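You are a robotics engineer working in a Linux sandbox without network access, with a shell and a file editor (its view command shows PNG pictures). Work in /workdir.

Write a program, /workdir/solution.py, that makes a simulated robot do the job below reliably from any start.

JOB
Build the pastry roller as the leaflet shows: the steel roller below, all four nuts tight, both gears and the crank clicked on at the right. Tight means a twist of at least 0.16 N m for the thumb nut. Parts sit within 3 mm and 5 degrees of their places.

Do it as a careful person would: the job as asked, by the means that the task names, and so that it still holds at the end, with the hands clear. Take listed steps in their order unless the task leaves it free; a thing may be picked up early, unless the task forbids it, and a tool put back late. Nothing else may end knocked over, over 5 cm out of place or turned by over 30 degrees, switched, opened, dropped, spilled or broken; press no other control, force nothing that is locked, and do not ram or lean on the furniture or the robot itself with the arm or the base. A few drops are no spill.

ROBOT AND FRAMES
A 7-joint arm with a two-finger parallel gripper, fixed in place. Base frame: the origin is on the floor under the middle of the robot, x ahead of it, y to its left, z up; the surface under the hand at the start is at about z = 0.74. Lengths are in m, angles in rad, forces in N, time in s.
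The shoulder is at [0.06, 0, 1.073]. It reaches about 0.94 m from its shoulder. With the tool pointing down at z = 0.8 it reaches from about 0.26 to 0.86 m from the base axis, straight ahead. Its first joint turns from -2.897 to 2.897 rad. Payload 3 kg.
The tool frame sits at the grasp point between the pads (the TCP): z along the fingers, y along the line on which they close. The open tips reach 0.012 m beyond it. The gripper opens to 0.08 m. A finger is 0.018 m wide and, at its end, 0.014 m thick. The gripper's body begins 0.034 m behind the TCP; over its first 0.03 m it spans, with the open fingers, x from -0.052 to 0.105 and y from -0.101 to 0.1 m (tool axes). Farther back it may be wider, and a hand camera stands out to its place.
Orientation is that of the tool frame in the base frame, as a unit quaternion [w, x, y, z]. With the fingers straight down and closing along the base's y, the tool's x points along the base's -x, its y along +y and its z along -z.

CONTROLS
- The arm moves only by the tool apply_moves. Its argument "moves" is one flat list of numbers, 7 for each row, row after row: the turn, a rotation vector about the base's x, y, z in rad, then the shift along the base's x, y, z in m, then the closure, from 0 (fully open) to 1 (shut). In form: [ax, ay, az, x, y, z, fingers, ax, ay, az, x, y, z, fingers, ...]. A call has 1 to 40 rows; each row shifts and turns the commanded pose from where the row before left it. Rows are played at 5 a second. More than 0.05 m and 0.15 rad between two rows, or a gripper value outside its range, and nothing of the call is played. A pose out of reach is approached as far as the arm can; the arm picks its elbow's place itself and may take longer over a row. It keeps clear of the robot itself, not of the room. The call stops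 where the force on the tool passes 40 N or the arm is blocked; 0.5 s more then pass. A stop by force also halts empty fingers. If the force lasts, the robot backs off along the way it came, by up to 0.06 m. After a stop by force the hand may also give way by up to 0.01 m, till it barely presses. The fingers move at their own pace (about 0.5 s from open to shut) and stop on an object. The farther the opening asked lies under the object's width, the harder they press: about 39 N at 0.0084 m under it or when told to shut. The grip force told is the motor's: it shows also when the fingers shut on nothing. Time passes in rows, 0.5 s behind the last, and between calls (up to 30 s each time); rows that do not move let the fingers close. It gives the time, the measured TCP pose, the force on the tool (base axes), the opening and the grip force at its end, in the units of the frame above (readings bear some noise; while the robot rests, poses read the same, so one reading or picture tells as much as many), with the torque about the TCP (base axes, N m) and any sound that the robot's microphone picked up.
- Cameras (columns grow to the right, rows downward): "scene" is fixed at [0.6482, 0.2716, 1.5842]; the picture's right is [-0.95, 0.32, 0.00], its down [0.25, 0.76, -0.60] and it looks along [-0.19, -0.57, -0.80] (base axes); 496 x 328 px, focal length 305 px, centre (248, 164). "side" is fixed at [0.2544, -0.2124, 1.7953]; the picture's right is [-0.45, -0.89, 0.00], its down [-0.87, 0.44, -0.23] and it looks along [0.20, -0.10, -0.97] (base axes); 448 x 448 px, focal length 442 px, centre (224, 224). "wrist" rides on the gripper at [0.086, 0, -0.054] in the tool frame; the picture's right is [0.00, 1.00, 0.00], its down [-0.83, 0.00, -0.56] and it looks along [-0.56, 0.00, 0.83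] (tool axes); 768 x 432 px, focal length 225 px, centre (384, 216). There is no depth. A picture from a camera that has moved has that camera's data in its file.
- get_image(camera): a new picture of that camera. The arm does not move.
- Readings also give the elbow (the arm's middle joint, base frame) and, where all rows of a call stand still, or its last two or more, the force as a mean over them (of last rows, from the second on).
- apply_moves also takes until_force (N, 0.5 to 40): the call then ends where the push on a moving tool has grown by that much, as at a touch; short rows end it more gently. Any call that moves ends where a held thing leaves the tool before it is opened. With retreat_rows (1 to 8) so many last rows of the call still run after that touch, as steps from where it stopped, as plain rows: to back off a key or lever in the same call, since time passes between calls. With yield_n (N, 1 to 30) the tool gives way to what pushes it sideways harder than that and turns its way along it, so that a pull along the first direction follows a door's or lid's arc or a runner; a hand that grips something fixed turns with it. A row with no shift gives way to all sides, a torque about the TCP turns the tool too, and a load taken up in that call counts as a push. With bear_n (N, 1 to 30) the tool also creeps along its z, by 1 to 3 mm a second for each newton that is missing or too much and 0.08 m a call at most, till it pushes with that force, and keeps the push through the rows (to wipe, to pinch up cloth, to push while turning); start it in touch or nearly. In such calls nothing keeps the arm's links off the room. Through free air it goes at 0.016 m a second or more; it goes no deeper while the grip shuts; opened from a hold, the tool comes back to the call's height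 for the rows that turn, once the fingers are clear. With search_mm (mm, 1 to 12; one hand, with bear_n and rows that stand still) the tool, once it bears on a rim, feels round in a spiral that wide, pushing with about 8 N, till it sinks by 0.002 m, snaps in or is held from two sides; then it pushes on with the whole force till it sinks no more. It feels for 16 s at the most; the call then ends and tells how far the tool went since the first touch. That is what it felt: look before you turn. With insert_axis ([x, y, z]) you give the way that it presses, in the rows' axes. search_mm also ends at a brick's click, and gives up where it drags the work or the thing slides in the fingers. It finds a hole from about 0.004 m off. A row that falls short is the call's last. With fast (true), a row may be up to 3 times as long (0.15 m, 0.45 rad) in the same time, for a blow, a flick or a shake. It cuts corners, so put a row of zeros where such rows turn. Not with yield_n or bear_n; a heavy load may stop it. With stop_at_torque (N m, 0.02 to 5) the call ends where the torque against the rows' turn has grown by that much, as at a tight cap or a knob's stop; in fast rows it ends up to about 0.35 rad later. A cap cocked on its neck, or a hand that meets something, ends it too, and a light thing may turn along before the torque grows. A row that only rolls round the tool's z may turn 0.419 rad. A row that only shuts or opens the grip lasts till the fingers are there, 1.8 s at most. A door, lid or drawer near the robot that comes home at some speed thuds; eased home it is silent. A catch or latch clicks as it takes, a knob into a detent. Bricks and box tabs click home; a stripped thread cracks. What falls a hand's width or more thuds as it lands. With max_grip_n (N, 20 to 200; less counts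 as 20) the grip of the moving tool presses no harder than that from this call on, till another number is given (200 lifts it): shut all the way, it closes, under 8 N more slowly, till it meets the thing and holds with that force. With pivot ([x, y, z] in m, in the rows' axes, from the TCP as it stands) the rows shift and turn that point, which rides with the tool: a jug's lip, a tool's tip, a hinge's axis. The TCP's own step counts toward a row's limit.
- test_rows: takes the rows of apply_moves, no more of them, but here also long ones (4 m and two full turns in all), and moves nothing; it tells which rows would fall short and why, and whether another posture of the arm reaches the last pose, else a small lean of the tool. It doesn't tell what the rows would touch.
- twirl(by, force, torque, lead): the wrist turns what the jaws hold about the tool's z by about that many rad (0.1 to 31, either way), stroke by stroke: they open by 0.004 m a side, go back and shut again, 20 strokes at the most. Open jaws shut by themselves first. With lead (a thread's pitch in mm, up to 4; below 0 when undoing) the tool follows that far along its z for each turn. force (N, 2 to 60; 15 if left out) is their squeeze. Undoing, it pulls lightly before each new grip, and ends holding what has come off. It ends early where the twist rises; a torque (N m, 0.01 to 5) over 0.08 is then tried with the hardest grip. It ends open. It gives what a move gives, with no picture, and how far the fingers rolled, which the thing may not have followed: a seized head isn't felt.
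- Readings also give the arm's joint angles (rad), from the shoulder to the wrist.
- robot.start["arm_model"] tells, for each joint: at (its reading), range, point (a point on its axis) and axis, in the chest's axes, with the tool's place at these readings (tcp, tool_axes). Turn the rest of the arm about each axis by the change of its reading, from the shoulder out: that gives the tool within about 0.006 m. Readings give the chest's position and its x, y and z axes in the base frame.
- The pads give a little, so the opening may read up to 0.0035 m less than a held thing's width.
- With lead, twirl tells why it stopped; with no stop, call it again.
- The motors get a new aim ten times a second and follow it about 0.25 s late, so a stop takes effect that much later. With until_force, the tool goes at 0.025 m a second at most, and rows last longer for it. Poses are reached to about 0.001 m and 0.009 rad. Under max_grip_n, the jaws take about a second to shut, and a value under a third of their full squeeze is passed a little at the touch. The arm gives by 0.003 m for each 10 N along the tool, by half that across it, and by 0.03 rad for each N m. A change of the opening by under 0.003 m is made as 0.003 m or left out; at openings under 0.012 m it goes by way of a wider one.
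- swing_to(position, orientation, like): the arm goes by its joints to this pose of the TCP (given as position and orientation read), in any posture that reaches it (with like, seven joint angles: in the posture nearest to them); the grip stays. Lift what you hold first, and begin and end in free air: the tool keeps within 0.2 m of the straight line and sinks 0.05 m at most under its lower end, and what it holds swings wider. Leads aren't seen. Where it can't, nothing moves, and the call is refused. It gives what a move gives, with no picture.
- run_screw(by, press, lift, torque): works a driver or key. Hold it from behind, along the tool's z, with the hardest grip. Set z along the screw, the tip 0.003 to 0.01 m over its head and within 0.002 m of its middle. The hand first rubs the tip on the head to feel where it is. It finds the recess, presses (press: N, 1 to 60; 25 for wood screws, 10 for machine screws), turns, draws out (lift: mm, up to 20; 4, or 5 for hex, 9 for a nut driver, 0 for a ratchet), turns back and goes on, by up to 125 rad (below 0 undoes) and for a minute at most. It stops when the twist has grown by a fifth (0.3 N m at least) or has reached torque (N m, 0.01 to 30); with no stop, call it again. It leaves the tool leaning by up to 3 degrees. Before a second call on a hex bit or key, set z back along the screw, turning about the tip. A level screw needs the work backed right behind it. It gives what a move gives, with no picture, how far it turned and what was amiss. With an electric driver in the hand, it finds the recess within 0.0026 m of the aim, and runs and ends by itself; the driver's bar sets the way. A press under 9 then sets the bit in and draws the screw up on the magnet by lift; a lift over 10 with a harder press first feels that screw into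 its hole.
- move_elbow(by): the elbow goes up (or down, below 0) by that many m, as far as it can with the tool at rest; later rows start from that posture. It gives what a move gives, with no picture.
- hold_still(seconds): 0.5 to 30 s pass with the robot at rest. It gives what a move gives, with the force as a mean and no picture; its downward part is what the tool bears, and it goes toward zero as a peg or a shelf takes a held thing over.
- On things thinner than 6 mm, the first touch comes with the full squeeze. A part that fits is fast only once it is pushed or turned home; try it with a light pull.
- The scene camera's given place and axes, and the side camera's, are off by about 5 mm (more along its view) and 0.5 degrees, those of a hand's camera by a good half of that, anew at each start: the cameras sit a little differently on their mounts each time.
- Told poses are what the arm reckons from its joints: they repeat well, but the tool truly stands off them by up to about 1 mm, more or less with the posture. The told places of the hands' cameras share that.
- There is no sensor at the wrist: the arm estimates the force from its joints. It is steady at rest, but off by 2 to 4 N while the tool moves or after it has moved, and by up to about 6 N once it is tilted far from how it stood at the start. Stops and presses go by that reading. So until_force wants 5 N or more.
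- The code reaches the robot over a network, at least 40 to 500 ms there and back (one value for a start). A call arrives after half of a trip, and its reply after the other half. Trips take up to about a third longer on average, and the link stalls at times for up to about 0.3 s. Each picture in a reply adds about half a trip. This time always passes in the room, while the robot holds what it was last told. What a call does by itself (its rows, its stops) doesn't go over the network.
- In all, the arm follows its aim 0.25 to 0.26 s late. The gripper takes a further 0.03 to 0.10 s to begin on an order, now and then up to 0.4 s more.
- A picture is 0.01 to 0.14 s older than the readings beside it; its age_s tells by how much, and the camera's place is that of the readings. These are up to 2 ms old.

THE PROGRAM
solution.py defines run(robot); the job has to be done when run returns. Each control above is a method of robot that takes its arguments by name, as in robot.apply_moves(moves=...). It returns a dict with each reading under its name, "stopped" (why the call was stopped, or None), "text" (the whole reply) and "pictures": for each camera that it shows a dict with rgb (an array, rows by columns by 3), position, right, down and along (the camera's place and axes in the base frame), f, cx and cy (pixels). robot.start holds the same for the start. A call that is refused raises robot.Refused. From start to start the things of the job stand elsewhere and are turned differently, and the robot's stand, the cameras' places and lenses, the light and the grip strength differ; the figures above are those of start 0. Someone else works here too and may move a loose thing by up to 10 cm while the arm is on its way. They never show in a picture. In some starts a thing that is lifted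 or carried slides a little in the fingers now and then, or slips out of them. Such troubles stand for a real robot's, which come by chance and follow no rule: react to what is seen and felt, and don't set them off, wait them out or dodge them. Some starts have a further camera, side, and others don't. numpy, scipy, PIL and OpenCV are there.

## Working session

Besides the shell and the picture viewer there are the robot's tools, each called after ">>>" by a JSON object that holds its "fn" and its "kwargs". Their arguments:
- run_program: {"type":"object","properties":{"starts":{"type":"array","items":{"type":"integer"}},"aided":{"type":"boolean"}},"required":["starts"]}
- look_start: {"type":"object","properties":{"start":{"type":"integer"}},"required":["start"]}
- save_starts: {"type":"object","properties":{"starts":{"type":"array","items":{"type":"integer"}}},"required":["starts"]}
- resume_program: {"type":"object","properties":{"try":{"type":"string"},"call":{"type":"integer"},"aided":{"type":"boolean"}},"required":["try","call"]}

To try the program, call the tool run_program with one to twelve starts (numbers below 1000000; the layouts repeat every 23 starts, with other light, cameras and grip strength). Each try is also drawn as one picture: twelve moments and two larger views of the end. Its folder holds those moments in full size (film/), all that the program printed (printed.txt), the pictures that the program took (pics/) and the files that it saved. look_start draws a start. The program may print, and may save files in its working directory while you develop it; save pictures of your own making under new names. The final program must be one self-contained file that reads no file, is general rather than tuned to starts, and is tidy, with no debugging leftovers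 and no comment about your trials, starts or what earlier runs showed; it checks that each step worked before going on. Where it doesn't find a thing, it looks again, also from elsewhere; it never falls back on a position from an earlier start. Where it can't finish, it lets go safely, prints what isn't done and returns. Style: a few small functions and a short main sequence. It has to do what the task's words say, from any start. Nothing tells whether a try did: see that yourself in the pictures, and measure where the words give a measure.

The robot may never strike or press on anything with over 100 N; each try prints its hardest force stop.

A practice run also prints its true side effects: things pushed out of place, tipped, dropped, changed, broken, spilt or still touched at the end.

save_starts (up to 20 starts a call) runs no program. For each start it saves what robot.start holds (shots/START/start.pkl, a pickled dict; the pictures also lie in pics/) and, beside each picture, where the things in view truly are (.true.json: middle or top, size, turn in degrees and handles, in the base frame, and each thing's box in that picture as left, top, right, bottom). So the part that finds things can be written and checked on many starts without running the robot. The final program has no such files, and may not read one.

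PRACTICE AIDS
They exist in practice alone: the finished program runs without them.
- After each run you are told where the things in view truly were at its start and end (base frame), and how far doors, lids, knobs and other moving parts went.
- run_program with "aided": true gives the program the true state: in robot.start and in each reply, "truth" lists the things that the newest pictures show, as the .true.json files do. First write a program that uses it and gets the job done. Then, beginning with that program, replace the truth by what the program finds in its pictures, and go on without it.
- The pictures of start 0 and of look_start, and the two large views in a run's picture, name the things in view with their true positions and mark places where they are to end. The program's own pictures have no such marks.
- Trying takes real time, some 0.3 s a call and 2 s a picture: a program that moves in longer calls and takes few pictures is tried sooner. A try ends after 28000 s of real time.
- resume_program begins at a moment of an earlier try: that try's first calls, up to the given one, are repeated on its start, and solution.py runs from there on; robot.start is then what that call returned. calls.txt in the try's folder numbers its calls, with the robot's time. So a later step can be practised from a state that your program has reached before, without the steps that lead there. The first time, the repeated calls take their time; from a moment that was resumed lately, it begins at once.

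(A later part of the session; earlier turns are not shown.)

```bash
cd /workdir; cat src/c_vision.py src/c_vision2.py src/d_arm.py
```

```text
# ---------------------------------------------------------------- seeing

MOUNT = at(86.2, 0, -55.5) @ turn(Y, -34.2) @ turn(Z, 90)
ON_TABLE = (0.2, 0.2, 20, 20, 20, 0.5)
ANYWHERE = (10, 10, 10, 10, 10, 10)
IN_HAND = (2, 8, 2, 6, 1, 5)
MOUNTING = (0.5, 0.5, 0.5, 4, 4, 4)

# A paint: the ranges of its hue in degrees, of its saturation, and of its brightness beside that of the table.
PAINTS = {'red': ((-20, 14), (0.3, 1), (0.3, 9)), 'brown': ((5, 33), (0.15, 0.85), (0.15, 1.1)),
          'wood': ((18, 44), (0.2, 0.85), (0.3, 9)), 'yellow': ((35, 62), (0.3, 1), (0.25, 9)),
          'teal': ((145, 195), (0.18, 1), (0.2, 9)), 'blue': ((200, 260), (0.15, 1), (0.15, 9)),
          'black': ((-30, 330), (0, 0.25), (0, 0.58)), 'white': ((-30, 330), (0, 0.2), (0.42, 9)),
          'steel': ((-30, 330), (0, 0.2), (0.35, 9)), 'cream': ((-30, 330), (0, 0.25), (0.6, 9))}


class Thing:
    """One part, where it is believed to be, the seat that it fills, and the tool poses that failed on it."""

    def __init__(self, kind, frame):
        self.kind, self.frame, self.seat, self.misses = kind, frame, None, []

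    @property
    def skin(self):
        return carry(self.frame, self.kind.shape.skin)

    def gap(self, points):
        return self.kind.shape.gap(carry(inverse(self.frame), points))

    @property
    def heart(self):
        return carry(self.frame, self.kind.shape.heart)

    def hides(self, points, eye, grow=-0.2 * MM):
        local = inverse(self.frame)
        return self.kind.shape.hides(carry(local, points), carry(local, eye), grow)


def fingers(width):
    half = width / 2 / MM
    return [box(x, (side * (half + inner), side * (half + outer)), z) for side in (1, -1)
            for x, inner, outer, z in ((18, 0, 14, (-8, 11.6)), (20, 2, 21, (-20, -8)), (22, 3, 28, (-35, -20)))]


class View:
    """A picture of the hand's camera. The lens is the camera's true pose in the frame of the told one."""

    def __init__(self, picture, width, lens):
        axes = np.array([picture['right'], picture['down'], picture['along']]).T
        self.told = pose(Rotation.from_matrix(axes).as_matrix(), picture['position'])
        self.tool, self.camera = self.told @ inverse(MOUNT), self.told @ lens
        self.focal, self.centre = picture['f'], np.array([picture['cx'], picture['cy']]) - 0.5
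        self.image = cv2.GaussianBlur(np.asarray(picture['rgb'], np.float32), (0, 0), 0.6)
        self.size = np.array(self.image.shape[1::-1])
        self.hand = width and Shape([box(42, 206, (-100, -35)), *fingers(width)])

    def edge_distance(self):
        """For each of eight directions, how far each pixel lies from an edge that runs about that way."""
        right, down = (cv2.Sobel(self.image, cv2.CV_32F, *order) for order in ((1, 0), (0, 1)))
        doubled = np.arctan2((2 * right * down).sum(2), (right ** 2 - down ** 2).sum(2))
        edges = cv2.Canny(self.image.astype(np.uint8), 20, 40, L2gradient=True) > 0
        masks = [edges & (np.cos(doubled - way * np.pi / 4) > 0.75) for way in range(8)]
        return np.array([cv2.distanceTransform(np.uint8(~mask), cv2.DIST_L2, 3) for mask in masks])

    def colours(self):
        """Hue, saturation and brightness, with the grey of the table taken as white."""
        samples = self.image[::4, ::4].reshape(-1, 3)
        greys = samples[(samples.min(1) > 0.85 * samples.max(1)) & (samples.min(1) > 90)]
        grey = np.percentile(greys, 60, axis=0) if len(greys) else 160
        colours = cv2.cvtColor(np.float32((self.image + 1) / grey), cv2.COLOR_RGB2HSV)
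        colours[..., 0] = (colours[..., 0] + 30) % 360 - 30
        return colours

    def painted(self, points, paint):
        """Which of the points show in a paint's colour."""
        (low, high), (columns, rows) = np.transpose(PAINTS[paint]), self.pixels(points)
        return ((self.colours[rows, columns] >= low) & (self.colours[rows, columns] <= high)).all(-1)

    def project(self, points):
        local = carry(inverse(self.camera), points)
        return local[..., :2] / np.maximum(local[..., 2:], 1e-3) * self.focal + self.centre

    def pixels(self, points):
        return np.moveaxis(np.clip(self.project(points) + 0.5, 0, self.size - 1).astype(int), -1, 0)

    def sees(self, points, others=()):
        """Which points lie in the picture, with neither the hand nor other things before them."""
        pixels = self.project(points)
        seen = ((pixels > 4) & (pixels < self.size - 5)).all(1)
        if self.hand:
            seen[seen] = ~self.hand.hides(carry(inverse(self.tool), points[seen]), MOUNT[:3, 3], 2.5 * MM)
        for other in others:
            seen[seen] = ~other.hides(points[seen], self.camera[:3, 3])
        return seen

    def outline(self, thing, others=()):
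        """The thing's visible edges, as points and directions in its own frame."""
        edges = thing.kind.shape.outline(carry(inverse(thing.frame), self.camera[:3, 3]))
        return edges[self.sees(carry(thing.frame, edges[:, :3]), others)]

    def normals(self, frame, edges):
        pixels = self.project(carry(frame, edges[:, :3]))
        along = unit(self.project(carry(frame, edges[:, :3] + 1e-4 * edges[:, 3:])) - pixels)
        return pixels, along[:, ::-1] * (1, -1)

    def offsets(self, pixels, normals, reach):
        """How far along each normal the picture has an edge, and how far that edge can be trusted."""
        steps = np.arange(-reach - 1, reach + 1.01, 0.5)
        grid, along = pixels[:, None] + steps[:, None] * normals[:, None], normals[:, None, ::-1] * (1, -1)
        profile = sum(cv2.remap(self.image, (grid + side * along).astype(np.float32), None, cv2.INTER_CUBIC)
                      for side in (-1, 0, 1)) / 3
        slope = np.linalg.norm(profile[:, 2:] - profile[:, :-2], axis=2)
        peak = (slope[:, 1:-1] >= slope[:, :-2]) & (slope[:, 1:-1] > slope[:, 2:])
        merit = peak * np.sqrt(slope[:, 1:-1]) * np.exp(-(steps[2:-2] / reach) ** 2)
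        best = merit.argmax(1)
        before, here, after = (slope[np.arange(len(best)), best + i] for i in range(3))
        offsets = steps[best + 2] + 0.25 * (before - after) / np.minimum(before - 2 * here + after, -1e-6)
        return np.clip(offsets, -reach, reach), np.clip((here - 3) / 10, 0, 1) * (merit.max(1) > 0)

    def equations(self, frame, edges, reach):
        """How the edges move in the picture with a twist of the thing and of the lens, and how far they should."""
        pixels, normals = self.normals(frame, edges)
        points = carry(frame, edges[:, :3])
        local = carry(inverse(self.camera), points)
        slope = np.c_[normals, -(normals * local[:, :2]).sum(1) / local[:, 2]] * self.focal / local[:, 2:]
        outer = slope @ self.camera[:3, :3].T
        return np.c_[np.cross(points - frame[:3, 3], outer), outer, -np.cross(local, slope), -slope,
                     np.transpose(self.offsets(pixels, normals, reach))]


def fit(thing, views, slack, others=(), reaches=(8, 6, 4, 3, 2, 1.5, 1.5), axes=np.eye(3), lens_slack=(0,) * 6):
    """Moves the thing, and the lens if it has slack, till its edges lie on those in the pictures.

    A slack holds the likely errors: three turns in degrees and three shifts in mm, along the given axes.
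    Tells the share of the edges that were matched.
    """
    units = np.tile(np.repeat([np.radians(1), MM], 3), 2) * np.r_[slack, lens_slack]
    basis = np.eye(12)
    basis[:3, :3] = basis[3:6, 3:6] = axes
    basis, total, share = basis * units, np.zeros(12), 0.0
    for count, reach in enumerate(reaches):
        if count % 3 == 0:
            outlines = [(view, view.outline(thing, others)) for view in views]
        rows = [view.equations(thing.frame, edges, reach) for view, edges in outlines if len(edges)]
        if sum(map(len, rows)) < 12:
            return 0.0
        rows, step = np.vstack(rows), np.zeros(12)
        slopes, offsets, trust = rows[:, :12] @ basis, rows[:, 12], rows[:, 13]
        for _ in range(5):
            weights = trust / (1 + ((offsets - slopes @ step) / (0.25 * reach)) ** 2) / reach
            step = np.linalg.solve((slopes.T * weights) @ slopes + np.eye(12), (slopes.T * weights) @ offsets - total)
        total, change = total + step, basis @ step
        thing.frame, share = twisted(thing.frame, change[:6]), np.mean(trust * (np.abs(offsets - slopes @ step) < 0.8))
        for view in views:
            view.camera = view.camera @ twisted(np.eye(4), change[6:])
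    return share


# ---------------------------------------------------------------- finding things

DOUBTFUL, FAIR, SURE = 0.33, 0.48, 0.62


@functools.lru_cache(4000)
def rough_outline(shape, eye):
    edges = shape.outline(np.array(eye))
    return edges[::len(edges) // 60 + 1]


def disc(radius, spacing):
    ticks = np.arange(-(radius // spacing), radius // spacing + 1) * spacing
    spots = np.stack(np.meshgrid(ticks, ticks, [0]), -1).reshape(-1, 3)
    return spots[np.linalg.norm(spots, axis=1) <= radius]


def likeness(view, shape, frame, shifts, blur):
    """For each shift of a pose, how near the shape's edges come to edges of the picture that run the same way."""
    eye = carry(inverse(frame), view.camera[:3, 3])
    edges = rough_outline(shape, tuple(np.round(eye / 0.06) * 0.06 + MM))
    normals = view.normals(frame, edges)[1]
    ways = np.round(np.arctan2(normals[:, 1], normals[:, 0]) * 8 / np.pi).astype(int) % 8
    columns, rows = view.pixels(carry(frame, edges[:, :3]) + shifts[:, None])
    reach = max(1.5 * blur * view.focal / np.linalg.norm(eye), 2)
    return np.maximum(1 - view.edge_distance[ways, rows, columns] / reach, 0).mean(1)


def scan(view, shape, frame, spots, headings, blur):
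    """The best poses from turning a shape about its heart and putting that over the spots, as (likeness, pose)."""
    middle, found = spots.mean(0), []
    centred = shift(-carry(frame, shape.heart) * (1, 1, 0)) @ frame
    for heading in headings:
        turned = shift(middle) @ turn(Z, heading) @ centred
        scores = likeness(view, shape, turned, spots - middle, blur)
        found += [(scores[i], shift(spots[i] - middle) @ turned) for i in np.argsort(-scores)[:3]]
    return found


def guesses(view, kind, rest, middle, radius, others):
    """Poses near a place, at its height, in which a resting part would look much like what the picture shows."""
    shape, rest = kind.shape, shift(middle * Z) @ rest
    blur = max(3 * MM, 0.07 * np.linalg.norm(shape.corners - shape.heart, axis=1).max())
    hearts = middle * (1, 1, 0) + disc(radius, 1.3 * blur) + carry(rest, shape.heart) * Z
    hearts = hearts[view.painted(hearts[:, None] + blur * np.array([X, -X, Y, -Y]), kind.paint).any(1)]
    spots = hearts[view.sees(hearts, others)] * (1, 1, 0)
    period = min([angle for angle in (15, 180) if kind.alike(turn(Z, angle) @ rest, rest)] + [360])
    cells = np.round(spots / 0.12) @ (1, 1000, 0)
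    rough = [guess for cell in np.unique(cells)
             for guess in scan(view, shape, rest, spots[cells == cell], range(0, period, 10), blur)]
    fine = []
    for _, frame in strongest(rough, shape, 4, 2 * blur):
        spots = carry(frame, shape.heart) * (1, 1, 0) + disc(1.5 * blur, 0.3 * blur)
        for way in range(0, period, 180):
            fine.append(max(scan(view, shape, frame, spots, way + np.arange(-6, 7, 2), 0.4 * blur), key=score))
    return fine


def score(entry):
    return entry[0]


def strongest(scored, shape, count, spacing):
    """The best of the scored poses, no two of them nearly the same."""
    kept, corners = [], []
    for entry in sorted(scored, key=score, reverse=True):
        here = carry(entry[1], np.array([shape.heart, shape.corners[0]]))
        if len(kept) < count and all(np.abs(here - there).max() > spacing for there in corners):
            kept.append(entry)
            corners.append(here)
    return kept


def paint_share(thing, views, others):
    """How much of what shows of the thing's main solid has its paint."""
    points = solid_skin(*thing.kind.shape.solids[0])
    points = carry(thing.frame, points[::len(points) // 150 + 1])
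    inward = 0.1 * thing.heart + 0.9 * points
    marks = [view.painted(inward[view.sees(points, [thing, *others])], thing.kind.paint) for view in views]
    return np.concatenate(marks + [[0]]).mean()


def best_views(views, point, others, count):
    """The views that see a point from nearest by and most from above."""
    seeing = [view for view in views if view.sees(point[None], others)[0]]
    sights = [view.camera[:3, 3] - point for view in seeing]
    return [seeing[i] for i in np.argsort([sight @ sight / max(sight[2], MM) for sight in sights])[:count]]


def settle(thing, views, others, slack=ON_TABLE):
    """Fits a thing to the pictures that show it best; tells how well its edges and its paint agree with them."""
    views = best_views(views, thing.heart, others, 3)
    share = fit(thing, views, slack, others, reaches=(5, 4, 3, 2, 1.5, 1.5))
    return share * min(1, 1.5 * paint_share(thing, views, others))


def candidates(kind, rests, places, views, others, slack=ON_TABLE):
    """Things of a kind that the views may show at the places (view, middle, radius), the best first."""
    scored = [guess for view, middle, radius in places for rest in rests
              for guess in guesses(view, kind, rest, middle, radius, others)]
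    things = [Thing(kind, frame) for _, frame in strongest(scored, kind.shape, 10 + 2 * len(rests), 3 * MM)]
    return sorted([(settle(thing, views, others, slack), thing) for thing in things], key=score, reverse=True)


def refit(thing, view, slack, others, nudges, axes=np.eye(3)):
    """Fits a thing to one picture, from nudged poses too unless it matches well at once; tells how well."""
    best, start = 0.0, thing.frame
    for nudge in [np.zeros(6), *nudges]:
        trial = Thing(thing.kind, twisted(start, np.r_[axes @ np.radians(nudge[:3]), axes @ nudge[3:] * MM]))
        share = fit(trial, [view], slack, others, (12, 8, 6, 4, 3, 2, 1.5, 1.5), axes)
        if share > best + 0.04:
            best, thing.frame = share, trial.frame
        if best > 0.75:
            break
    return best


def either_way(*steps):
    return [sign * np.array(step) for step in steps for sign in (1, -1)]


# ---------------------------------------------------------------- the arm

OPEN = 0.08


class Trouble(Exception):
    """A step did not go as planned."""


class Kinematics:
    """Where the joints put the tool and the links, and which joint angles reach a pose."""

    def __init__(self, start):
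        model = start['arm_model']
        chest = pose(np.array(start['chest axes']).T, start['chest position'])
        self.zero, self.limits = np.array(model['at']), np.array(model['range'])
        self.points = carry(chest, np.array(model['point']))
        self.axes = unit(np.array(model['axis']) @ chest[:3, :3].T)
        self.tool = chest @ pose(Rotation.from_matrix(np.array(model['tool_axes']).T).as_matrix(), model['tcp'])
        self.shoulder = self.points[1]

    def forward(self, joints):
        """The tool's pose, and a point on each joint's axis with the axis."""
        spins = Rotation.from_rotvec(self.axes * (joints - self.zero)[:, None]).as_matrix()
        moved, points, axes = np.eye(4), [], []
        for spin, point, axis in zip(spins, self.points, self.axes):
            points.append(carry(moved, point))
            axes.append(moved[:3, :3] @ axis)
            moved = moved @ pose(spin, point - spin @ point)
        return moved @ self.tool, np.array(points), np.array(axes)

    def solve(self, goal, joints):
        """Joint angles near the given ones that reach the goal clear of their limits, or None."""
        low, high = self.limits[:, 0] + 0.12, self.limits[:, 1] - 0.12
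        low[3] = 0.62
        for count in range(40):
            tool, points, axes = self.forward(joints)
            error = twist(tool, goal)
            if count > 2 and np.abs(error).max() < 5e-4:
                return joints
            jacobian = np.c_[axes, np.cross(axes, tool[:3, 3] - points)].T
            solver = jacobian.T @ np.linalg.inv(jacobian @ jacobian.T + 1e-4 * np.eye(6))
            ease = -0.5 * joints * (np.arange(7) == 2) * (count < 8)
            step = solver @ (error - jacobian @ ease) + ease
            joints = np.clip(joints + step * min(1, 0.6 / np.abs(step).max()), low, high)
        return None

    def within_reach(self, goals):
        """A quick test of poses by the distance of the wrist from the shoulder."""
        offset = goals[..., :3, 3] - 0.207 * goals[..., :3, 2] - self.shoulder
        along = (offset * goals[..., :3, 2]).sum(-1)
        return np.hypot(np.sqrt(np.abs((offset ** 2).sum(-1) - along ** 2)) - 0.088, along) < 0.717

    def posture(self, goal):
        """The plain, elbow-up joint angles for a pose, or None."""
        offset = goal[:3, 3] - 0.2 * goal[:3, 2] - self.shoulder
        if not self.within_reach(goal):
            return None
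        joints = np.array([np.arctan2(offset[1], offset[0]), 0.4, 0, 1.8, 0, 1.0, 0])
        rolls = np.linspace(*self.limits[6], 9)[1:-1]
        seeds = sorted((np.r_[joints[:6], roll] for roll in rolls), key=lambda q: apart(self.forward(q)[0], goal)[1])
        return self.solve(goal, seeds[0])


class Arm:
    """Moves the tool through poses, and keeps the newest readings."""

    def __init__(self, robot):
        self.robot, self.model, self.opening, self.snaps = robot, Kinematics(robot.start), OPEN, 0
        self.read(robot.start)
        self.aim = self.tool

    def read(self, reply):
        self.reply, self.width = reply, reply['width']
        self.tool = pose(Rotation.from_quat(np.roll(reply['orientation'], -1)).as_matrix(), reply['position'])
        self.joints = np.array(reply['joint angles'])
        self.snaps += any(word in str(reply.get('heard')) for word in ('snap', 'click'))
        return reply['stopped']

    def call(self, control, **arguments):
        try:
            return self.read(getattr(self.robot, control)(**arguments))
        except self.robot.Refused as refusal:
            raise Trouble(f'{control} was refused: {refusal}') from refusal

    def act(self, control, **arguments):
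        """Runs a control after which the commanded pose is the one reached; tells why it stopped, or None."""
        stopped = self.call(control, **arguments)
        self.aim = self.tool
        return stopped

    def move(self, *goals, pace=0.04, rest=0, **options):
        """Goes straight from goal to goal; tells why it was stopped, or None."""
        rows, closure = [], 1 - self.opening / OPEN
        for goal in goals:
            step = twist(self.aim, goal)
            count = int(max(np.linalg.norm(step[:3]) / 0.14, np.linalg.norm(step[3:]) / pace)) + 1
            rows += [[*(step / count), closure]] * count
            self.aim = goal
        rows += [[0] * 6 + [closure]] * rest
        for first in range(0, len(rows), 40):
            stopped = self.call('apply_moves', moves=np.ravel(rows[first:first + 40]).tolist(), **options)
            if stopped or 'bear_n' in options:
                self.aim = self.tool
                return stopped
        if apart(self.aim, self.tool)[0] > 12 * MM:
            self.aim = self.tool
            return 'fell short'
        return None

    def follow(self, poses):
        """Goes through a dense chain of poses in rows of about full length."""
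        goals = [self.aim]
        for here, following in zip(poses, poses[1:]):
            distance, angle = apart(goals[-1], following)
            if distance > 0.04 or angle > 8:
                goals.append(here)
        return self.move(*goals[1:], poses[-1], pace=0.045)

    def steer(self, goal, **options):
        """Goes to a pose near by, allowing for how far the tool stood off its aim."""
        lag = self.aim[:3, 3] - self.tool[:3, 3]
        return self.move(shift(lag * (np.linalg.norm(lag) < 3.5 * MM)) @ goal, **options)

    def jaws(self, *openings):
        """Takes the fingers through the openings, one to a row."""
        openings = np.clip([*openings, openings[-1]], 0, OPEN)
        self.opening = openings[-1]
        if self.call('apply_moves', moves=np.c_[np.zeros((len(openings), 6)), 1 - openings / OPEN].ravel().tolist()):
            self.aim = self.tool
```

```bash
cd /workdir; cat src/e_room.py src/e_search.py
```

```text
# ---------------------------------------------------------------- moving about the room

@functools.lru_cache
def hand(width_mm):
    return Shape([box(38, 204, (-82, -34.5)), box(64, 204, (-105, -82)), box((-52.5, -19), 31, (-82, -45)),
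                  box((78, 105.5), 26, (-80, -50)), box((19, 78), 14, (-96, -70)), rod(2, (-280, -105), 104),
                  *fingers(width_mm * MM)])


class Room:
    """The arm among the things that are known, and the thing that it holds."""

    def __init__(self, robot):
        self.robot, self.arm = robot, Arm(robot)
        self.things, self.base, self.table, self.lens = [], None, 0.74, np.eye(4)
        self.held, self.in_hand, self.grip = None, np.eye(4), 0.0
        self.lost, self.ground = {}, np.zeros((0, 3))

    def look(self):
        view = View(self.robot.get_image(camera='wrist')['pictures']['wrist'], self.arm.width, self.lens)
        self.arm.tool = view.tool
        if self.held:
            self.held.frame = view.tool @ self.in_hand
        return view

    def others(self, *spared):
        return [thing for thing in self.things if thing not in spared and thing is not self.held]

    def loose(self, *kinds):
        return [thing for thing in self.others() if thing.kind in (kinds or KIT) and not thing.seat]

    def lacks(self, kind):
        return sum(thing.kind is kind for thing in self.things) < KIT[kind]

    def forget(self, thing):
        """Gives up the belief in a thing's place, and notes where to look for it first."""
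        self.things.remove(thing)
        self.lost[thing.kind] = thing.heart

    def move_base(self, frame):
        change = frame @ inverse(self.base.frame)
        for thing in self.things:
            if thing.seat or thing is self.base:
                thing.frame = change @ thing.frame

    def on_table(self, point):
        return np.r_[point[:2], self.table]

    def cloud(self, *spared):
        return np.vstack([np.zeros((1, 3))] + [thing.skin for thing in self.others(*spared)])

    def clearance(self, tool, width, cloud):
        """How far the hand stays from the points and from the table."""
        shape = hand(round(width / MM))
        return min(shape.gap(carry(inverse(tool), cloud)), carry(tool, shape.edges[:, :3])[:, 2].min() - self.table + MM)

    def link_clearance(self, joints, cloud):
        """How far the forearm and the wrist stay from the points and from the table."""
        _, points, axes = self.arm.model.forward(joints)
        forearm = np.linspace(points[5], points[3], 7)
        balls = np.vstack([forearm + 0.05 * axes[5], forearm - 0.05 * axes[5]])
        return min(cdist(balls, cloud[::3]).min(), balls[:, 2].min() - self.table) - 0.07

    def path_clearance(self, joints, cloud):
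        """How far the hand, the links and the held thing stay from everything."""
        tool = self.arm.model.forward(joints)[0]
        gaps = [self.clearance(tool, max(self.arm.width, self.arm.opening), cloud), self.link_clearance(joints, cloud)]
        if self.held:
            load = Thing(self.held.kind, tool @ self.in_hand)
            return np.array(gaps + [min(load.gap(cloud), load.skin[:, 2].min() - self.table)])
        return np.array(gaps)

    def raised(self, joints, height):
        """Joint angles with the tool lifted to a height, drawn in towards the shoulder if need be."""
        tool = self.arm.model.forward(joints)[0]
        inward = unit((self.arm.model.shoulder - tool[:3, 3]) * (1, 1, 0))
        for back in (0, 0.03, 0.06, 0.1, 0.15):
            found = self.arm.model.solve(shift(max(height - tool[2, 3], 0) * Z + back * inward) @ tool, joints)
            if found is not None:
                return found
        return joints

    def route(self, goal, lowest):
        """The lowest path to a pose that keeps clear, as joint angles."""
        start, end, cloud = self.arm.joints, self.arm.model.posture(goal), self.cloud()
        if end is None:
            raise Trouble('a pose is out of reach')
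        tightest = np.minimum(self.path_clearance(start, cloud), self.path_clearance(end, cloud))
        for spare, give in ((20 * MM, 2 * MM), (5 * MM, 4 * MM)):
            for height in self.table + np.arange(lowest, 0.47, 0.04):
                stops = [start, self.raised(start, height), self.raised(end, height), end]
                path = [joints for a, b in zip(stops, stops[1:])
                        for joints in np.linspace(a, b, int(np.abs(b - a).max() / 0.04) + 2)[1:]]
                if all((self.path_clearance(joints, cloud) >= np.minimum(spare, tightest - give)).all()
                       for joints in path):
                    return path
        raise Trouble('there is no free way')

    def travel(self, goal, lowest=0.1):
        """Goes to a pose through free air."""
        poses = [self.arm.model.forward(joints)[0] for joints in self.route(goal, lowest)[:-1]]
        self.expect_free(self.arm.follow(poses + [goal]))

    def expect_held(self):
        """Notices when the held thing has left the fingers."""
        if self.held and (self.arm.width < 0.5 * self.grip or 'left the tool' in str(self.arm.reply['stopped'])):
            thing, self.held = self.held, None
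            thing.frame = self.arm.tool @ self.in_hand
            self.forget(thing)
            raise Trouble(f'the {thing.kind.name} slipped out')

    def expect_free(self, stopped):
        self.expect_held()
        if stopped:
            raise Trouble(f'the arm was stopped: {stopped}')


# ---------------------------------------------------------------- searching

def look_at(room, point, swing=0, pitch=75, distance=0.3):
    """A picture of a point, from as steep and as near as the arm can get safely, or None."""
    offset, cloud = point - room.arm.model.shoulder, room.cloud()
    for flatter, farther in sorted(itertools.product(range(0, 49, 8), (0, 0.04, 0.08, 0.14)),
                                   key=lambda pair: pair[0] + 300 * pair[1]):
        sight = turn(Z, np.degrees(np.arctan2(offset[1], offset[0])) + swing) @ turn(Y, pitch - flatter)
        tool = shift(point) @ sight @ pose(np.array([Y, Z, X]).T) @ shift(-(distance + farther) * Z) @ inverse(MOUNT)
        joints = room.arm.model.posture(tool) if tool[2, 3] > room.table + 0.15 else None
        if joints is not None and room.path_clearance(joints, cloud).min() > 25 * MM:
            room.travel(tool, lowest=0.15)
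            return room.look()
    return None


def looks(room, point, angles, distance):
    views = [look_at(room, point, swing, pitch, distance) for swing, pitch in angles]
    return [view for view in views if view]


def ring_round(room, middle, radius):
    """Points on the table round a middle that are in reach and not behind the leaflet, in one sweep."""
    count, shoulder = int(radius * 20) + 1, room.on_table(room.arm.model.shoulder)
    outward = unit(middle - shoulder)
    points = [middle + radius * carry(turn(Z, 360 * (i + 0.5) / count), outward) for i in range(count)]
    leaflets = [inverse(thing.frame) for thing in room.things if thing.kind is LEAFLET]
    return [point for point in points if 0.3 < np.linalg.norm(point - shoulder) < 0.98
            and all(carry(leaflet, point)[1] < 0.05 for leaflet in leaflets)]


def vacant(room, thing):
    """Whether no known thing takes up the room of this one."""
    return all(np.linalg.norm(other.heart - thing.heart) > 12 * MM and other.gap(thing.skin) > -4 * MM
               for other in room.others(thing) if other.kind not in STANDS.values())


def examine(room, kind, point, heights, radius):
    """Looks at a place from near by and from three sides, for a part in any posture; tells if it was found."""
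    views = looks(room, point, ((-50, 75), (0, 70), (50, 75)), 0.22 + radius / 2)
    places = [(view, room.on_table(point) + height * Z, radius) for view in views for height in heights]
    for merit, thing in candidates(kind, kind.postures, places, views, room.others(), ANYWHERE):
        if merit > FAIR and vacant(room, thing):
            room.things.append(thing)
            return True
    return False


def identify(room, kinds, places, views, thorough):
    """Takes note of the missing things that the pictures show; if thorough, also examines doubtful ones."""
    found = [entry for kind in kinds if room.lacks(kind)
             for entry in candidates(kind, kind.postures if thorough else kind.rests, places, views, room.others(),
                                     ANYWHERE if thorough else ON_TABLE)]
    examined = []
    for merit, thing in sorted(found, key=score, reverse=True):
        if merit > DOUBTFUL and room.lacks(thing.kind) and vacant(room, thing):
            tried = [point for kind, point in examined if kind is thing.kind]
            if merit > SURE and not thorough:
                room.things.append(thing)
            elif thorough and len(tried) < 4 and all(np.linalg.norm(thing.heart - point) > 0.04 for point in tried):
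                examined.append((thing.kind, thing.heart))
                examine(room, thing.kind, thing.heart, [0], 0.05)


def search(room, kinds, middle, radii, swing=0, places=()):
    """Looks for missing things in widening rings round a point; tells whether it has them all."""
    places = list(places)
    for radius in radii:
        points = ring_round(room, room.on_table(middle), radius)
        views = [look_at(room, point, swing, distance=0.3 + 0.1 * radius) for point in points]
        places += [(view, point, 0.22) for view, point in zip(views, points) if view]
        identify(room, kinds, places, [place[0] for place in places], thorough=False)
        if not any(map(room.lacks, kinds)):
            return True
    identify(room, [kind for kind in kinds if kind.holds], places, [place[0] for place in places], thorough=True)
    return not any(map(room.lacks, kinds))


def find(room, kind):
    """Finds one more part of a kind: near where it was lost, then all over the table, then from other sides."""
    count = len(room.loose(kind))
    if kind in room.lost:
        point = room.lost.pop(kind)
        over_base = np.linalg.norm((point - room.base.heart)[:2]) < 0.2
        if examine(room, kind, room.on_table(point) + 0.05 * over_base * Z, [0, 0.012], 0.16):
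            return
        if over_base and examine(room, kind, room.base.heart + 0.1 * Z, np.arange(0.05, 0.18, 0.018), 0.13):
            return
    for swing in (0, 60, -60):
        search(room, [kind], room.base.heart, (0.14, 0.33, 0.55), swing)
        if len(room.loose(kind)) > count:
            return
    raise Trouble(f'the {kind.name} is not to be seen')


def spot_base(room, fixed):
    """A first idea of the base, from the fixed cameras or else from a sweep of the hand's."""
    shoulder = room.on_table(room.arm.model.shoulder)
    points = [shoulder + carry(turn(Z, angle), 0.55 * X) for angle in (0, 40, 80, 120, -40, -80, -120)]
    sweep = ((look_at(room, point, pitch=60, distance=0.48), point, 0.4) for point in points)
    for view, middle, radius in itertools.chain([(view, shoulder, 0.9) for view in fixed], sweep):
        found = view and candidates(BASE, BASE.rests, [(view, middle, radius)], [view], [])
        if found and found[0][0] > FAIR:
            yield found[0][1]


def calibrate(room, guess):
    """Finds the base and the true mounting of the hand's camera together; gives the pictures, if they agree."""
    room.things, room.lens = [guess], np.eye(4)
    views = looks(room, guess.heart + 0.05 * Z, ((-70, 60), (-30, 80), (0, 56), (30, 80), (70, 60)), 0.29)
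    for _, base in candidates(BASE, BASE.rests, [(view, room.on_table(guess.heart), 0.13) for view in views[1:3]],
                              views, [])[:1]:
        if len(views) > 2 and fit(base, views, (0.1, 0.1, 10, 10, 10, 0.3), lens_slack=MOUNTING) > FAIR:
            room.things, room.base, room.lens = [base], base, inverse(views[0].told) @ views[0].camera
            return views
    return []


def find_leaflet(room, fixed):
    """The leaflet stands near the base and is in the way of the hand."""
    middle = room.on_table(room.base.heart)
    for view in fixed:
        fit(room.base, [view], (0,) * 6, lens_slack=(0.5, 0.5, 0.5, 5, 5, 8))
    views = fixed[:1] + looks(room, middle + 0.2 * Z, ((-30, 35), (30, 35)), 0.3)
    found = candidates(LEAFLET, LEAFLET.rests, [(view, middle, 0.45) for view in views], views, [room.base])
    room.things += [thing for merit, thing in found[:1] if merit > DOUBTFUL]


def survey(room):
    """Finds the base, the leaflet and the parts of the kit."""
    pictures = room.robot.start['pictures']
    fixed = [View(pictures[name], 0, np.eye(4)) for name in ('scene', 'side') if name in pictures]
    room.arm.move(shift(max(room.table + 0.36 - room.arm.aim[2, 3], 0) * Z) @ room.arm.aim)
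    views = next(filter(None, (calibrate(room, guess) for guess in spot_base(room, fixed))), None)
    if not views:
        raise Trouble('the base is not to be seen')
    find_leaflet(room, fixed)
    middle = room.on_table(room.base.heart)
    search(room, list(KIT), middle, (0.33, 0.55), places=[(view, middle, 0.26) for view in views])
    room.ground = room.cloud()[1:] * (1, 1, 0)
    room.ground = room.ground[room.cloud()[1:, 2] < room.table + 0.03]
    for thing in room.loose(*STANDS, FEED):
        level = np.array([unit(thing.frame[:3, 0] * (1, 1, 0)), unit(np.cross(Z, thing.frame[:3, 0])), Z]).T
        stand = STANDS.get(thing.kind, HOLDER)
        raised = thing.skin[:, 2].min() > room.table + 4 * MM
        if raised and (stand is not HOLDER or room.lacks(HOLDER)):
            room.things.append(Thing(stand, pose(level, room.on_table(thing.frame[:3, 3]))))
```

```bash
cd /workdir; cat src/f_plan.py; cat dev/rehearse.py dev/aid.py dev/rec.py dev/mk.sh dev/t_survey2.py dev/lib.py
```

```text
# ---------------------------------------------------------------- choosing a hold

PLAY, MARGIN, HOVER = 10 * MM, 2 * MM, 28 * MM
Goal = collections.namedtuple('Goal', 'frame way lead slide margin', defaults=(-Z, 40 * MM, 0, MARGIN))
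Stance = collections.namedtuple('Stance', 'cost tool opening short', defaults=(None, None, 0))
Plan = collections.namedtuple('Plan', 'cost thing goal hold pick', defaults=(None,) * 4)

# The hand may meet a light part askew, since the pads square it up as they shut: turn, cost, wider opening.
SQUARE = [(np.eye(4), 0, 0)]
SKEWS = SQUARE + [(at(z=-0.3 * abs(bank)) @ turn(X, bank) @ turn(Z, yaw), 1 + (abs(bank) + abs(yaw)) / 20,
                   (0.1 * abs(bank) + 0.4 * abs(yaw)) * MM)
                  for bank in (0, -10, 10, -18, 18) for yaw in (0, -20, 20, -35, 35) if bank or yaw]


def goal_at(room, seat):
    base = room.base.frame
    return Goal(base @ seat.frame, base[:3, :3] @ seat.way, seat.entry + HOVER, seat.slide)


def possible(room, tools):
    """Which tool poses come from above, stay over the table and lie within reach."""
    lowest = (tools[..., 2, :3] @ hand(26).corners.T).min(-1) + tools[..., 2, 3]
    return (tools[..., 2, 2] < -0.24) & (lowest > room.table) & room.arm.model.within_reach(tools)


def stances(room, frames, hold, skews=SQUARE):
    """The ways to put the hand on a part in any of some poses, the most upright first."""
    turns, costs, wider = (np.array(column) for column in zip(*skews))
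    tools = (frames @ hold.frame)[:, None] @ turns
    lean, bank = np.degrees(np.arccos(np.clip(-tools[..., 2, 2], -1, 1))), np.degrees(np.abs(tools[..., 2, 1]))
    costs = costs + lean / 45 + bank / 15
    found = [Stance(costs[i, j], tools[i, j], min(hold.width + PLAY + wider[j], OPEN))
             for i, j in np.argwhere(possible(room, tools))]
    return sorted(found, key=score)


def pick_stances(room, thing, hold):
    found = stances(room, thing.frame @ thing.kind.twins, hold, SKEWS if thing.kind.light else SQUARE)
    tried = [sum(np.allclose(stance.tool, miss, atol=0.02) for miss in thing.misses) for stance in found]
    return sorted([stance._replace(cost=stance.cost + 2 * count) for stance, count in zip(found, tried)], key=score)


def strain(room, poses, opening, cloud, margin=MARGIN):
    """How hard it is to take the open hand through the poses, or infinity."""
    gap = 1.0
    for tool in poses:
        gap = min(gap, room.clearance(tool, opening, cloud))
        if gap < margin:
            return np.inf
    model = room.arm.model
    joints = model.posture(poses[0])
    if joints is None or model.solve(poses[-1], joints) is None or room.link_clearance(joints, cloud) < margin:
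        return np.inf
    spare = np.minimum(joints - model.limits[:, 0], model.limits[:, 1] - joints)
    cramp = np.maximum(np.array([0.3, 0.3, 0.3, 0.9, 0.3, 0.3, 0.6]) - spare, 0).sum()
    return 0.5 * max(0, 1 - gap / (8 * MM)) + 2 * cramp + 0.03 * abs(joints[6] - model.limits[6].mean())


def judge_pick(room, stance, everything, rest):
    lifts = [at(z=up) @ stance.tool for up in (20, 45)]
    cost = strain(room, [stance.tool @ at(z=-back) for back in (0, 15, 30, 50)], stance.opening, everything)
    if cost < np.inf and min(room.clearance(tool, stance.opening, rest) for tool in lifts) < MARGIN:
        cost = np.inf
    return stance._replace(cost=stance.cost + cost)


def judge_place(room, stance, goal, rest):
    """Finds how far along the way in the hand can bring the part."""
    for short in np.linspace(0, goal.slide, int(goal.slide / (3 * MM)) + 1):
        if room.clearance(shift(-short * goal.way) @ stance.tool, stance.opening, rest) >= goal.margin:
            poses = [shift(-back * goal.way) @ stance.tool for back in np.linspace(short, goal.lead, 8)]
            cost = strain(room, poses, stance.opening, rest, goal.margin) + short / 0.06
            return stance._replace(cost=stance.cost + cost, short=short)
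    return Stance(np.inf)


def best_stance(options, judge, limit=np.inf):
    best = Stance(np.inf)
    for stance in options:
        if stance.cost < min(best.cost, limit):
            best = min(best, judge(stance), key=score)
    return best


def best_pick(room, thing, hold, everything, rest, limit=np.inf):
    return best_stance(pick_stances(room, thing, hold), lambda stance: judge_pick(room, stance, everything, rest), limit)


def best_place(room, kind, hold, goal, rest):
    return best_stance(stances(room, goal.frame @ kind.twins, hold), lambda stance: judge_place(room, stance, goal, rest))


def plan_hold(room, thing, goal, holds=None):
    """The best hold that serves both where the thing lies and at the goal, or None."""
    kind, everything, rest = thing.kind, room.cloud(), room.cloud(thing)
    options = []
    for hold in holds or kind.holds:
        places = stances(room, goal.frame @ kind.twins, hold)
        picks = places and pick_stances(room, thing, hold)
        if picks:
            options.append((hold.cost + picks[0].cost + places[0].cost, hold))
    best = Plan(np.inf)
    for bound, hold in sorted(options, key=score):
        if bound < best.cost - 0.3:
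            cost = hold.cost + best_place(room, kind, hold, goal, rest).cost
            if cost < best.cost:
                pick = best_pick(room, thing, hold, everything, rest, best.cost - cost)
                best = min(best, Plan(cost + pick.cost, thing, goal, hold, pick), key=score)
    return best if best.hold else None


def free_holds(room, thing, *ignored):
    """The numbers of the holds that the hand can take on a thing where it lies, one by one."""
    everything, rest = room.cloud(*ignored), room.cloud(thing, *ignored)
    return (i for i, hold in enumerate(thing.kind.holds) if best_pick(room, thing, hold, everything, rest).cost < np.inf)


def graspable(room, thing, *ignored):
    return next(free_holds(room, thing, *ignored), None) is not None


def free_spots(room, thing):
    """Bare places among the parts of the kit, so surely on the table, the roomiest and handiest first."""
    spots = room.on_table(room.base.heart) + disc(0.55, 0.03)
    outline = cv2.convexHull(np.float32(room.ground[:, :2]))
    inside = np.array([cv2.pointPolygonTest(outline, tuple(spot[:2]), True) for spot in spots])
    spots = spots[inside > 0.04]
    roomy = np.minimum(cdist(spots[:, :2], room.cloud(thing)[::2, :2]).min(1), 0.14)
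    merit = roomy - 0.3 * np.maximum(np.abs(np.linalg.norm(spots[:, :2], axis=1) - 0.58) - 0.08, 0)
    chosen = []
    for spot in spots[np.argsort(-merit)]:
        if len(chosen) < 3 and all(np.linalg.norm(spot - other) > 0.07 for other in chosen):
            chosen.append(spot)
    return chosen


def resting_places(room, thing):
    """Poses in which a thing can be put down for the time being: a free stand first, then the bare table."""
    kind, rest = thing.kind, room.cloud(thing)
    stands = [stand.frame @ kind.rests[0] for stand in room.things if stand.kind is STANDS.get(kind) is RACK]
    bare = [shift(spot) @ turn(Z, heading) @ lie
            for spot in free_spots(room, thing) for lie in kind.lies for heading in range(0, 360, 30)]
    return ([frame for frame in stands if Thing(kind, frame).gap(rest) > MM and apart(frame, thing.frame)[0] > 0.03]
            + [frame for frame in bare if Thing(kind, frame).gap(rest) > 10 * MM])


def plan_detour(room, thing, goal):
    """A move to a resting place from which the thing needs fewer new holds to get to the goal, or None."""
    kind, rest, frames = thing.kind, room.cloud(thing), resting_places(room, thing)
    grips = np.array([hold.frame for hold in kind.holds])
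    usable = [set(np.flatnonzero(possible(room, (frame @ kind.twins)[:, None] @ grips).any(0))) for frame in frames]
    wanted = {i for i, hold in enumerate(kind.holds) if best_place(room, kind, hold, goal, rest).cost < np.inf}
    present = set(free_holds(room, thing))
    for _ in range(3):
        onward = [i for i, some in enumerate(usable) if some & wanted]
        merits = {i: min(len(usable[i] & wanted), 8) * min(len(usable[i] & present), 8) for i in onward}
        for i in sorted(filter(merits.get, onward), key=merits.get, reverse=True)[:12]:
            plan = plan_hold(room, thing, Goal(frames[i]), [kind.holds[j] for j in usable[i] & present])
            if plan:
                return plan
        wanted = wanted.union(*(usable[i] for i in onward))
    return None


def plan_aside(room, thing):
    """A move that takes a thing out of the way, lying as it does if that can be, or None."""
    frames = sorted(resting_places(room, thing), key=lambda frame: round(abs(frame[2, 3] - thing.frame[2, 3]), 2))
    return next(filter(None, (plan_hold(room, thing, Goal(frame)) for frame in frames[:24])), None)


def plan_foresight(room, seat):
    """A move for a loose part that could no longer be gripped once the seat is filled, or None."""
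    ghost = Thing(seat.kind, room.base.frame @ seat.frame)
    near = [thing for thing in room.loose() if thing.kind not in (seat.kind, HOLDER)
            and cdist(thing.skin[::3], ghost.skin[::3]).min() < 0.13]
    room.things.append(ghost)
    doomed = [thing for thing in near if not graspable(room, thing) and graspable(room, thing, ghost)]
    room.things.remove(ghost)
    return next(filter(None, (plan_aside(room, thing) for thing in doomed)), None)


def plan_clearing(room, thing):
    """A move for the nearest loose part that keeps the hand from a thing, or None."""
    near = sorted([(cdist(other.skin[::3], thing.skin[::3]).min(), other) for other in room.loose()
                   if other is not thing and other.kind.holds], key=score)
    near = [other for distance, other in near if distance < 0.1]
    culprits = [other for other in near if graspable(room, thing, other)] or near
    return next(filter(None, (plan_aside(room, other) for other in culprits)), None)


def plan_step(room, seat):
    """The next move towards filling a seat: the part to its place if that can be, else a preparation."""
    goal, things = goal_at(room, seat), room.loose(seat.kind)
    plan = plan_foresight(room, seat) or min(filter(None, (plan_hold(room, thing, goal) for thing in things)),
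                                             key=score, default=None)
    fallbacks = itertools.chain((plan_detour(room, thing, goal) for thing in things),
                                (plan_clearing(room, thing) for thing in things))
    return plan or next(filter(None, fallbacks), None)
exec(open('/workdir/dev/lib.py').read())
class Fake:
    def __init__(s,st): s.start=st
def truth_room(s):
    st=pickle.load(open(f'/workdir/shots/{s}/start.pkl','rb')); room=Room(Fake(st)); T={}
    for f in _g.glob(f'/workdir/shots/{s}/pics/*.true.json'):
        for t in json.load(open(f))['things']: T[(t['name'],tuple(t['centre']))]=t
    return room
def rehearse(room,name):
    out=[]; t0=time.time()
    for seat in SEATS:
        if not room.loose(seat.kind): out.append(f'{seat.kind.name[:5]}:MISSING'); continue
        for k in range(5):
            plan=plan_step(room,seat)
            if not plan: out.append(f'{seat.kind.name[:5]}:NONE'); th=room.loose(seat.kind)[0]; th.frame=goal_at(room,seat).frame; th.seat=seat; break
            plan.thing.frame=plan.goal.frame
            if plan.goal.lead==seat.entry+HOVER:
                plan.thing.seat=seat; out.append(f'{plan.cost:.1f}'); break
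            out.append(f'[{plan.thing.kind.name[:5]} {plan.cost:.1f}]')
    print(name,' '.join(out),f'{time.time()-t0:.0f}s',flush=True)
def load_room(fn):
    S=pickle.load(open(fn,'rb')); room=Room(Fake(S['start'])); unpack(room,S); return room
if __name__=='__main__':
    for fn in sys.argv[1:]: rehearse(load_room(fn),fn.split('/')[1][4:])
np.set_printoptions(precision=2,suppress=True,linewidth=170)
KINDS={k.name:k for k in (BOTTOM,DOUBLE,COVER,STEEL,WOODEN,YELLOW,BLUE,FEED,BAR,NUT)}; KINDS['roller base']=BASE
def from_truth(t):
    k=KINDS.get(t['name'])
    if k is None: return None
    c=np.array(t['centre']); R=turn(Z,t['yaw'])
    if k is BASE: return Thing(k,shift([c[0],c[1],0.74])@R@at(y=3))
    return Thing(k,shift(c)@R)
def draw(view,things,fn=None,zoom=None,size=700,others=True):
    pts=[]
    for th in things:
        e=view.outline(th,[o for o in things if o is not th] if others else ())
        pts.append(view.project(carry(th.frame,e[:,:3])))
    allp=np.vstack(pts if zoom is None else [pts[i] for i in zoom])
    if len(allp)==0: allp=np.array([[0,0],view.size])
    lo=np.clip(allp.min(0)-14,0,view.size-40).astype(int); hi=np.clip(allp.max(0)+14,lo+30,view.size).astype(int); k=size/max(hi-lo)
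    im=cv2.resize(np.clip(view.image,0,255)[lo[1]:hi[1],lo[0]:hi[0]],None,fx=k,fy=k,interpolation=cv2.INTER_CUBIC)
    im=(255*(np.clip(im,0,255)/255.)**0.75).astype(np.uint8)
    for i,P in enumerate(pts):
        for p in (P-lo+0.5)*k-0.5: cv2.circle(im,tuple(np.round(np.clip(p,-50,2000)*16).astype(int)),20,[(255,0,255),(0,255,0),(255,80,0),(0,200,255)][i%4],-1,cv2.LINE_AA,4)
    im=im[::-1,::-1]
    im=np.pad(im,((0,max(0,size+2-im.shape[0])),(0,max(0,size+2-im.shape[1])),(0,0)))[:size+2,:size+2]
    if fn: cv2.imwrite(fn,im[...,::-1])
    return im
def save(ims,fn='/workdir/tmp/a.png',cols=3):
    ims=list(ims); ims+=[np.zeros_like(ims[0])]*(-len(ims)%cols)
    cv2.imwrite(fn,np.vstack([np.hstack(ims[r:r+cols]) for r in range(0,len(ims),cols)])[...,::-1])
def rel(a,b):
    t=twist(np.eye(4),inverse(a)@b); return np.r_[np.degrees(t[:3]),t[3:]*1000]
ALLK={k.name:k for k in [*KIT,BASE,LEAFLET]}; ALLK.update(rack=RACK,cradle=CRADLE,trestle=TRESTLE)
def pack(room):
    nm={v:k for k,v in ALLK.items()}; st={k:v for k,v in room.robot.start.items() if k not in('pictures','truth')}
    return dict(start=st,lens=room.lens,ground=room.ground,things=[(nm[t.kind],t.frame,[i for i,s in enumerate(SEATS) if s is t.seat],t is room.held) for t in room.things],
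                in_hand=room.in_hand,grip=room.grip,opening=room.arm.opening,aim=room.arm.aim,lost={nm[k]:v for k,v in room.lost.items()})
def unpack(room,S):
    room.lens,room.ground,room.in_hand,room.grip=S['lens'],S['ground'],S['in_hand'],S['grip']; room.arm.opening=S['opening']; room.lost={ALLK[k]:v for k,v in S['lost'].items()}
    for n,f,s,h in S['things']:
        t=Thing(ALLK[n],f); t.seat=SEATS[s[0]] if s else None; room.things.append(t)
        if h: room.held=t
        if t.kind is BASE: room.base=t
import pickle as _pk, os as _os, time as _tm
class Rec:
    """dev: records calls"""
    def __init__(s,robot):
        s.r=robot; s.start=robot.start; s.Refused=robot.Refused; s.n=0; s.f=open('calls.log','w'); s.pics=[]; s.last=robot.start
    def __getattr__(s,name):
        fn=getattr(s.r,name)
        def call(**kw):
            s.n+=1
            try: r=fn(**kw)
            except s.Refused as e:
                s.f.write(f'#{s.n} {name} REFUSED {e}\n'); s.f.flush(); raise
            k={a:(f'{len(b)//7} rows' if a=='moves' else b) for a,b in kw.items()}
            skip=('chest','elbow','joints allow','stops so far')
            s.f.write(f'#{s.n} {name} {k} | '+' | '.join(l for l in r['text'].split('\n') if not l.startswith(skip))+'\n'); s.f.flush()
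            if 'position' in r: s.last=r
            return r
        return call
cd /workdir && python3 dev/build.py dev/rec.py dev/aid.py "$@" && python3 -m py_compile solution.py
def run(robot):
    rec=Rec(robot); room=Room(rec); t0=_tm.process_time(); V=[]
    look=room.look
    def lk():
        v=look(); V.append(v); return v
    room.look=lk
    try: survey(room)
    finally:
        _pk.dump(pack(room),open('state_survey.pkl','wb'))
        print('views',len(V),'cpu',round(_tm.process_time()-t0),'missing',[k.name for k in KIT if room.lacks(k)],'leaflet',[rel(room.base.frame,t.frame@turn(X,30)).round(0)[2:5] for t in room.things if t.kind is LEAFLET])
# dev helpers on top of the sources
import glob as _g, pickle, json, sys, time
for _p in sorted(_g.glob('/workdir/src/*.py')): exec(compile(open(_p).read(),_p,'exec'))
exec(open('/workdir/dev/aid.py').read())
def run_view(fn,lens,width=0.08):
    d=json.load(open(fn[:-4]+'.json')); d=d.get('camera',d) if isinstance(d.get('camera'),dict) else d
    d['rgb']=cv2.imread(fn)[...,::-1]; v=View(d,width,lens); v.name=fn.split('/')[-1][:3]; return v
def run_views(d,lens): return [run_view(f,lens) for f in sorted(_g.glob(d+'/pics/*wrist.png'))[1:]]
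```

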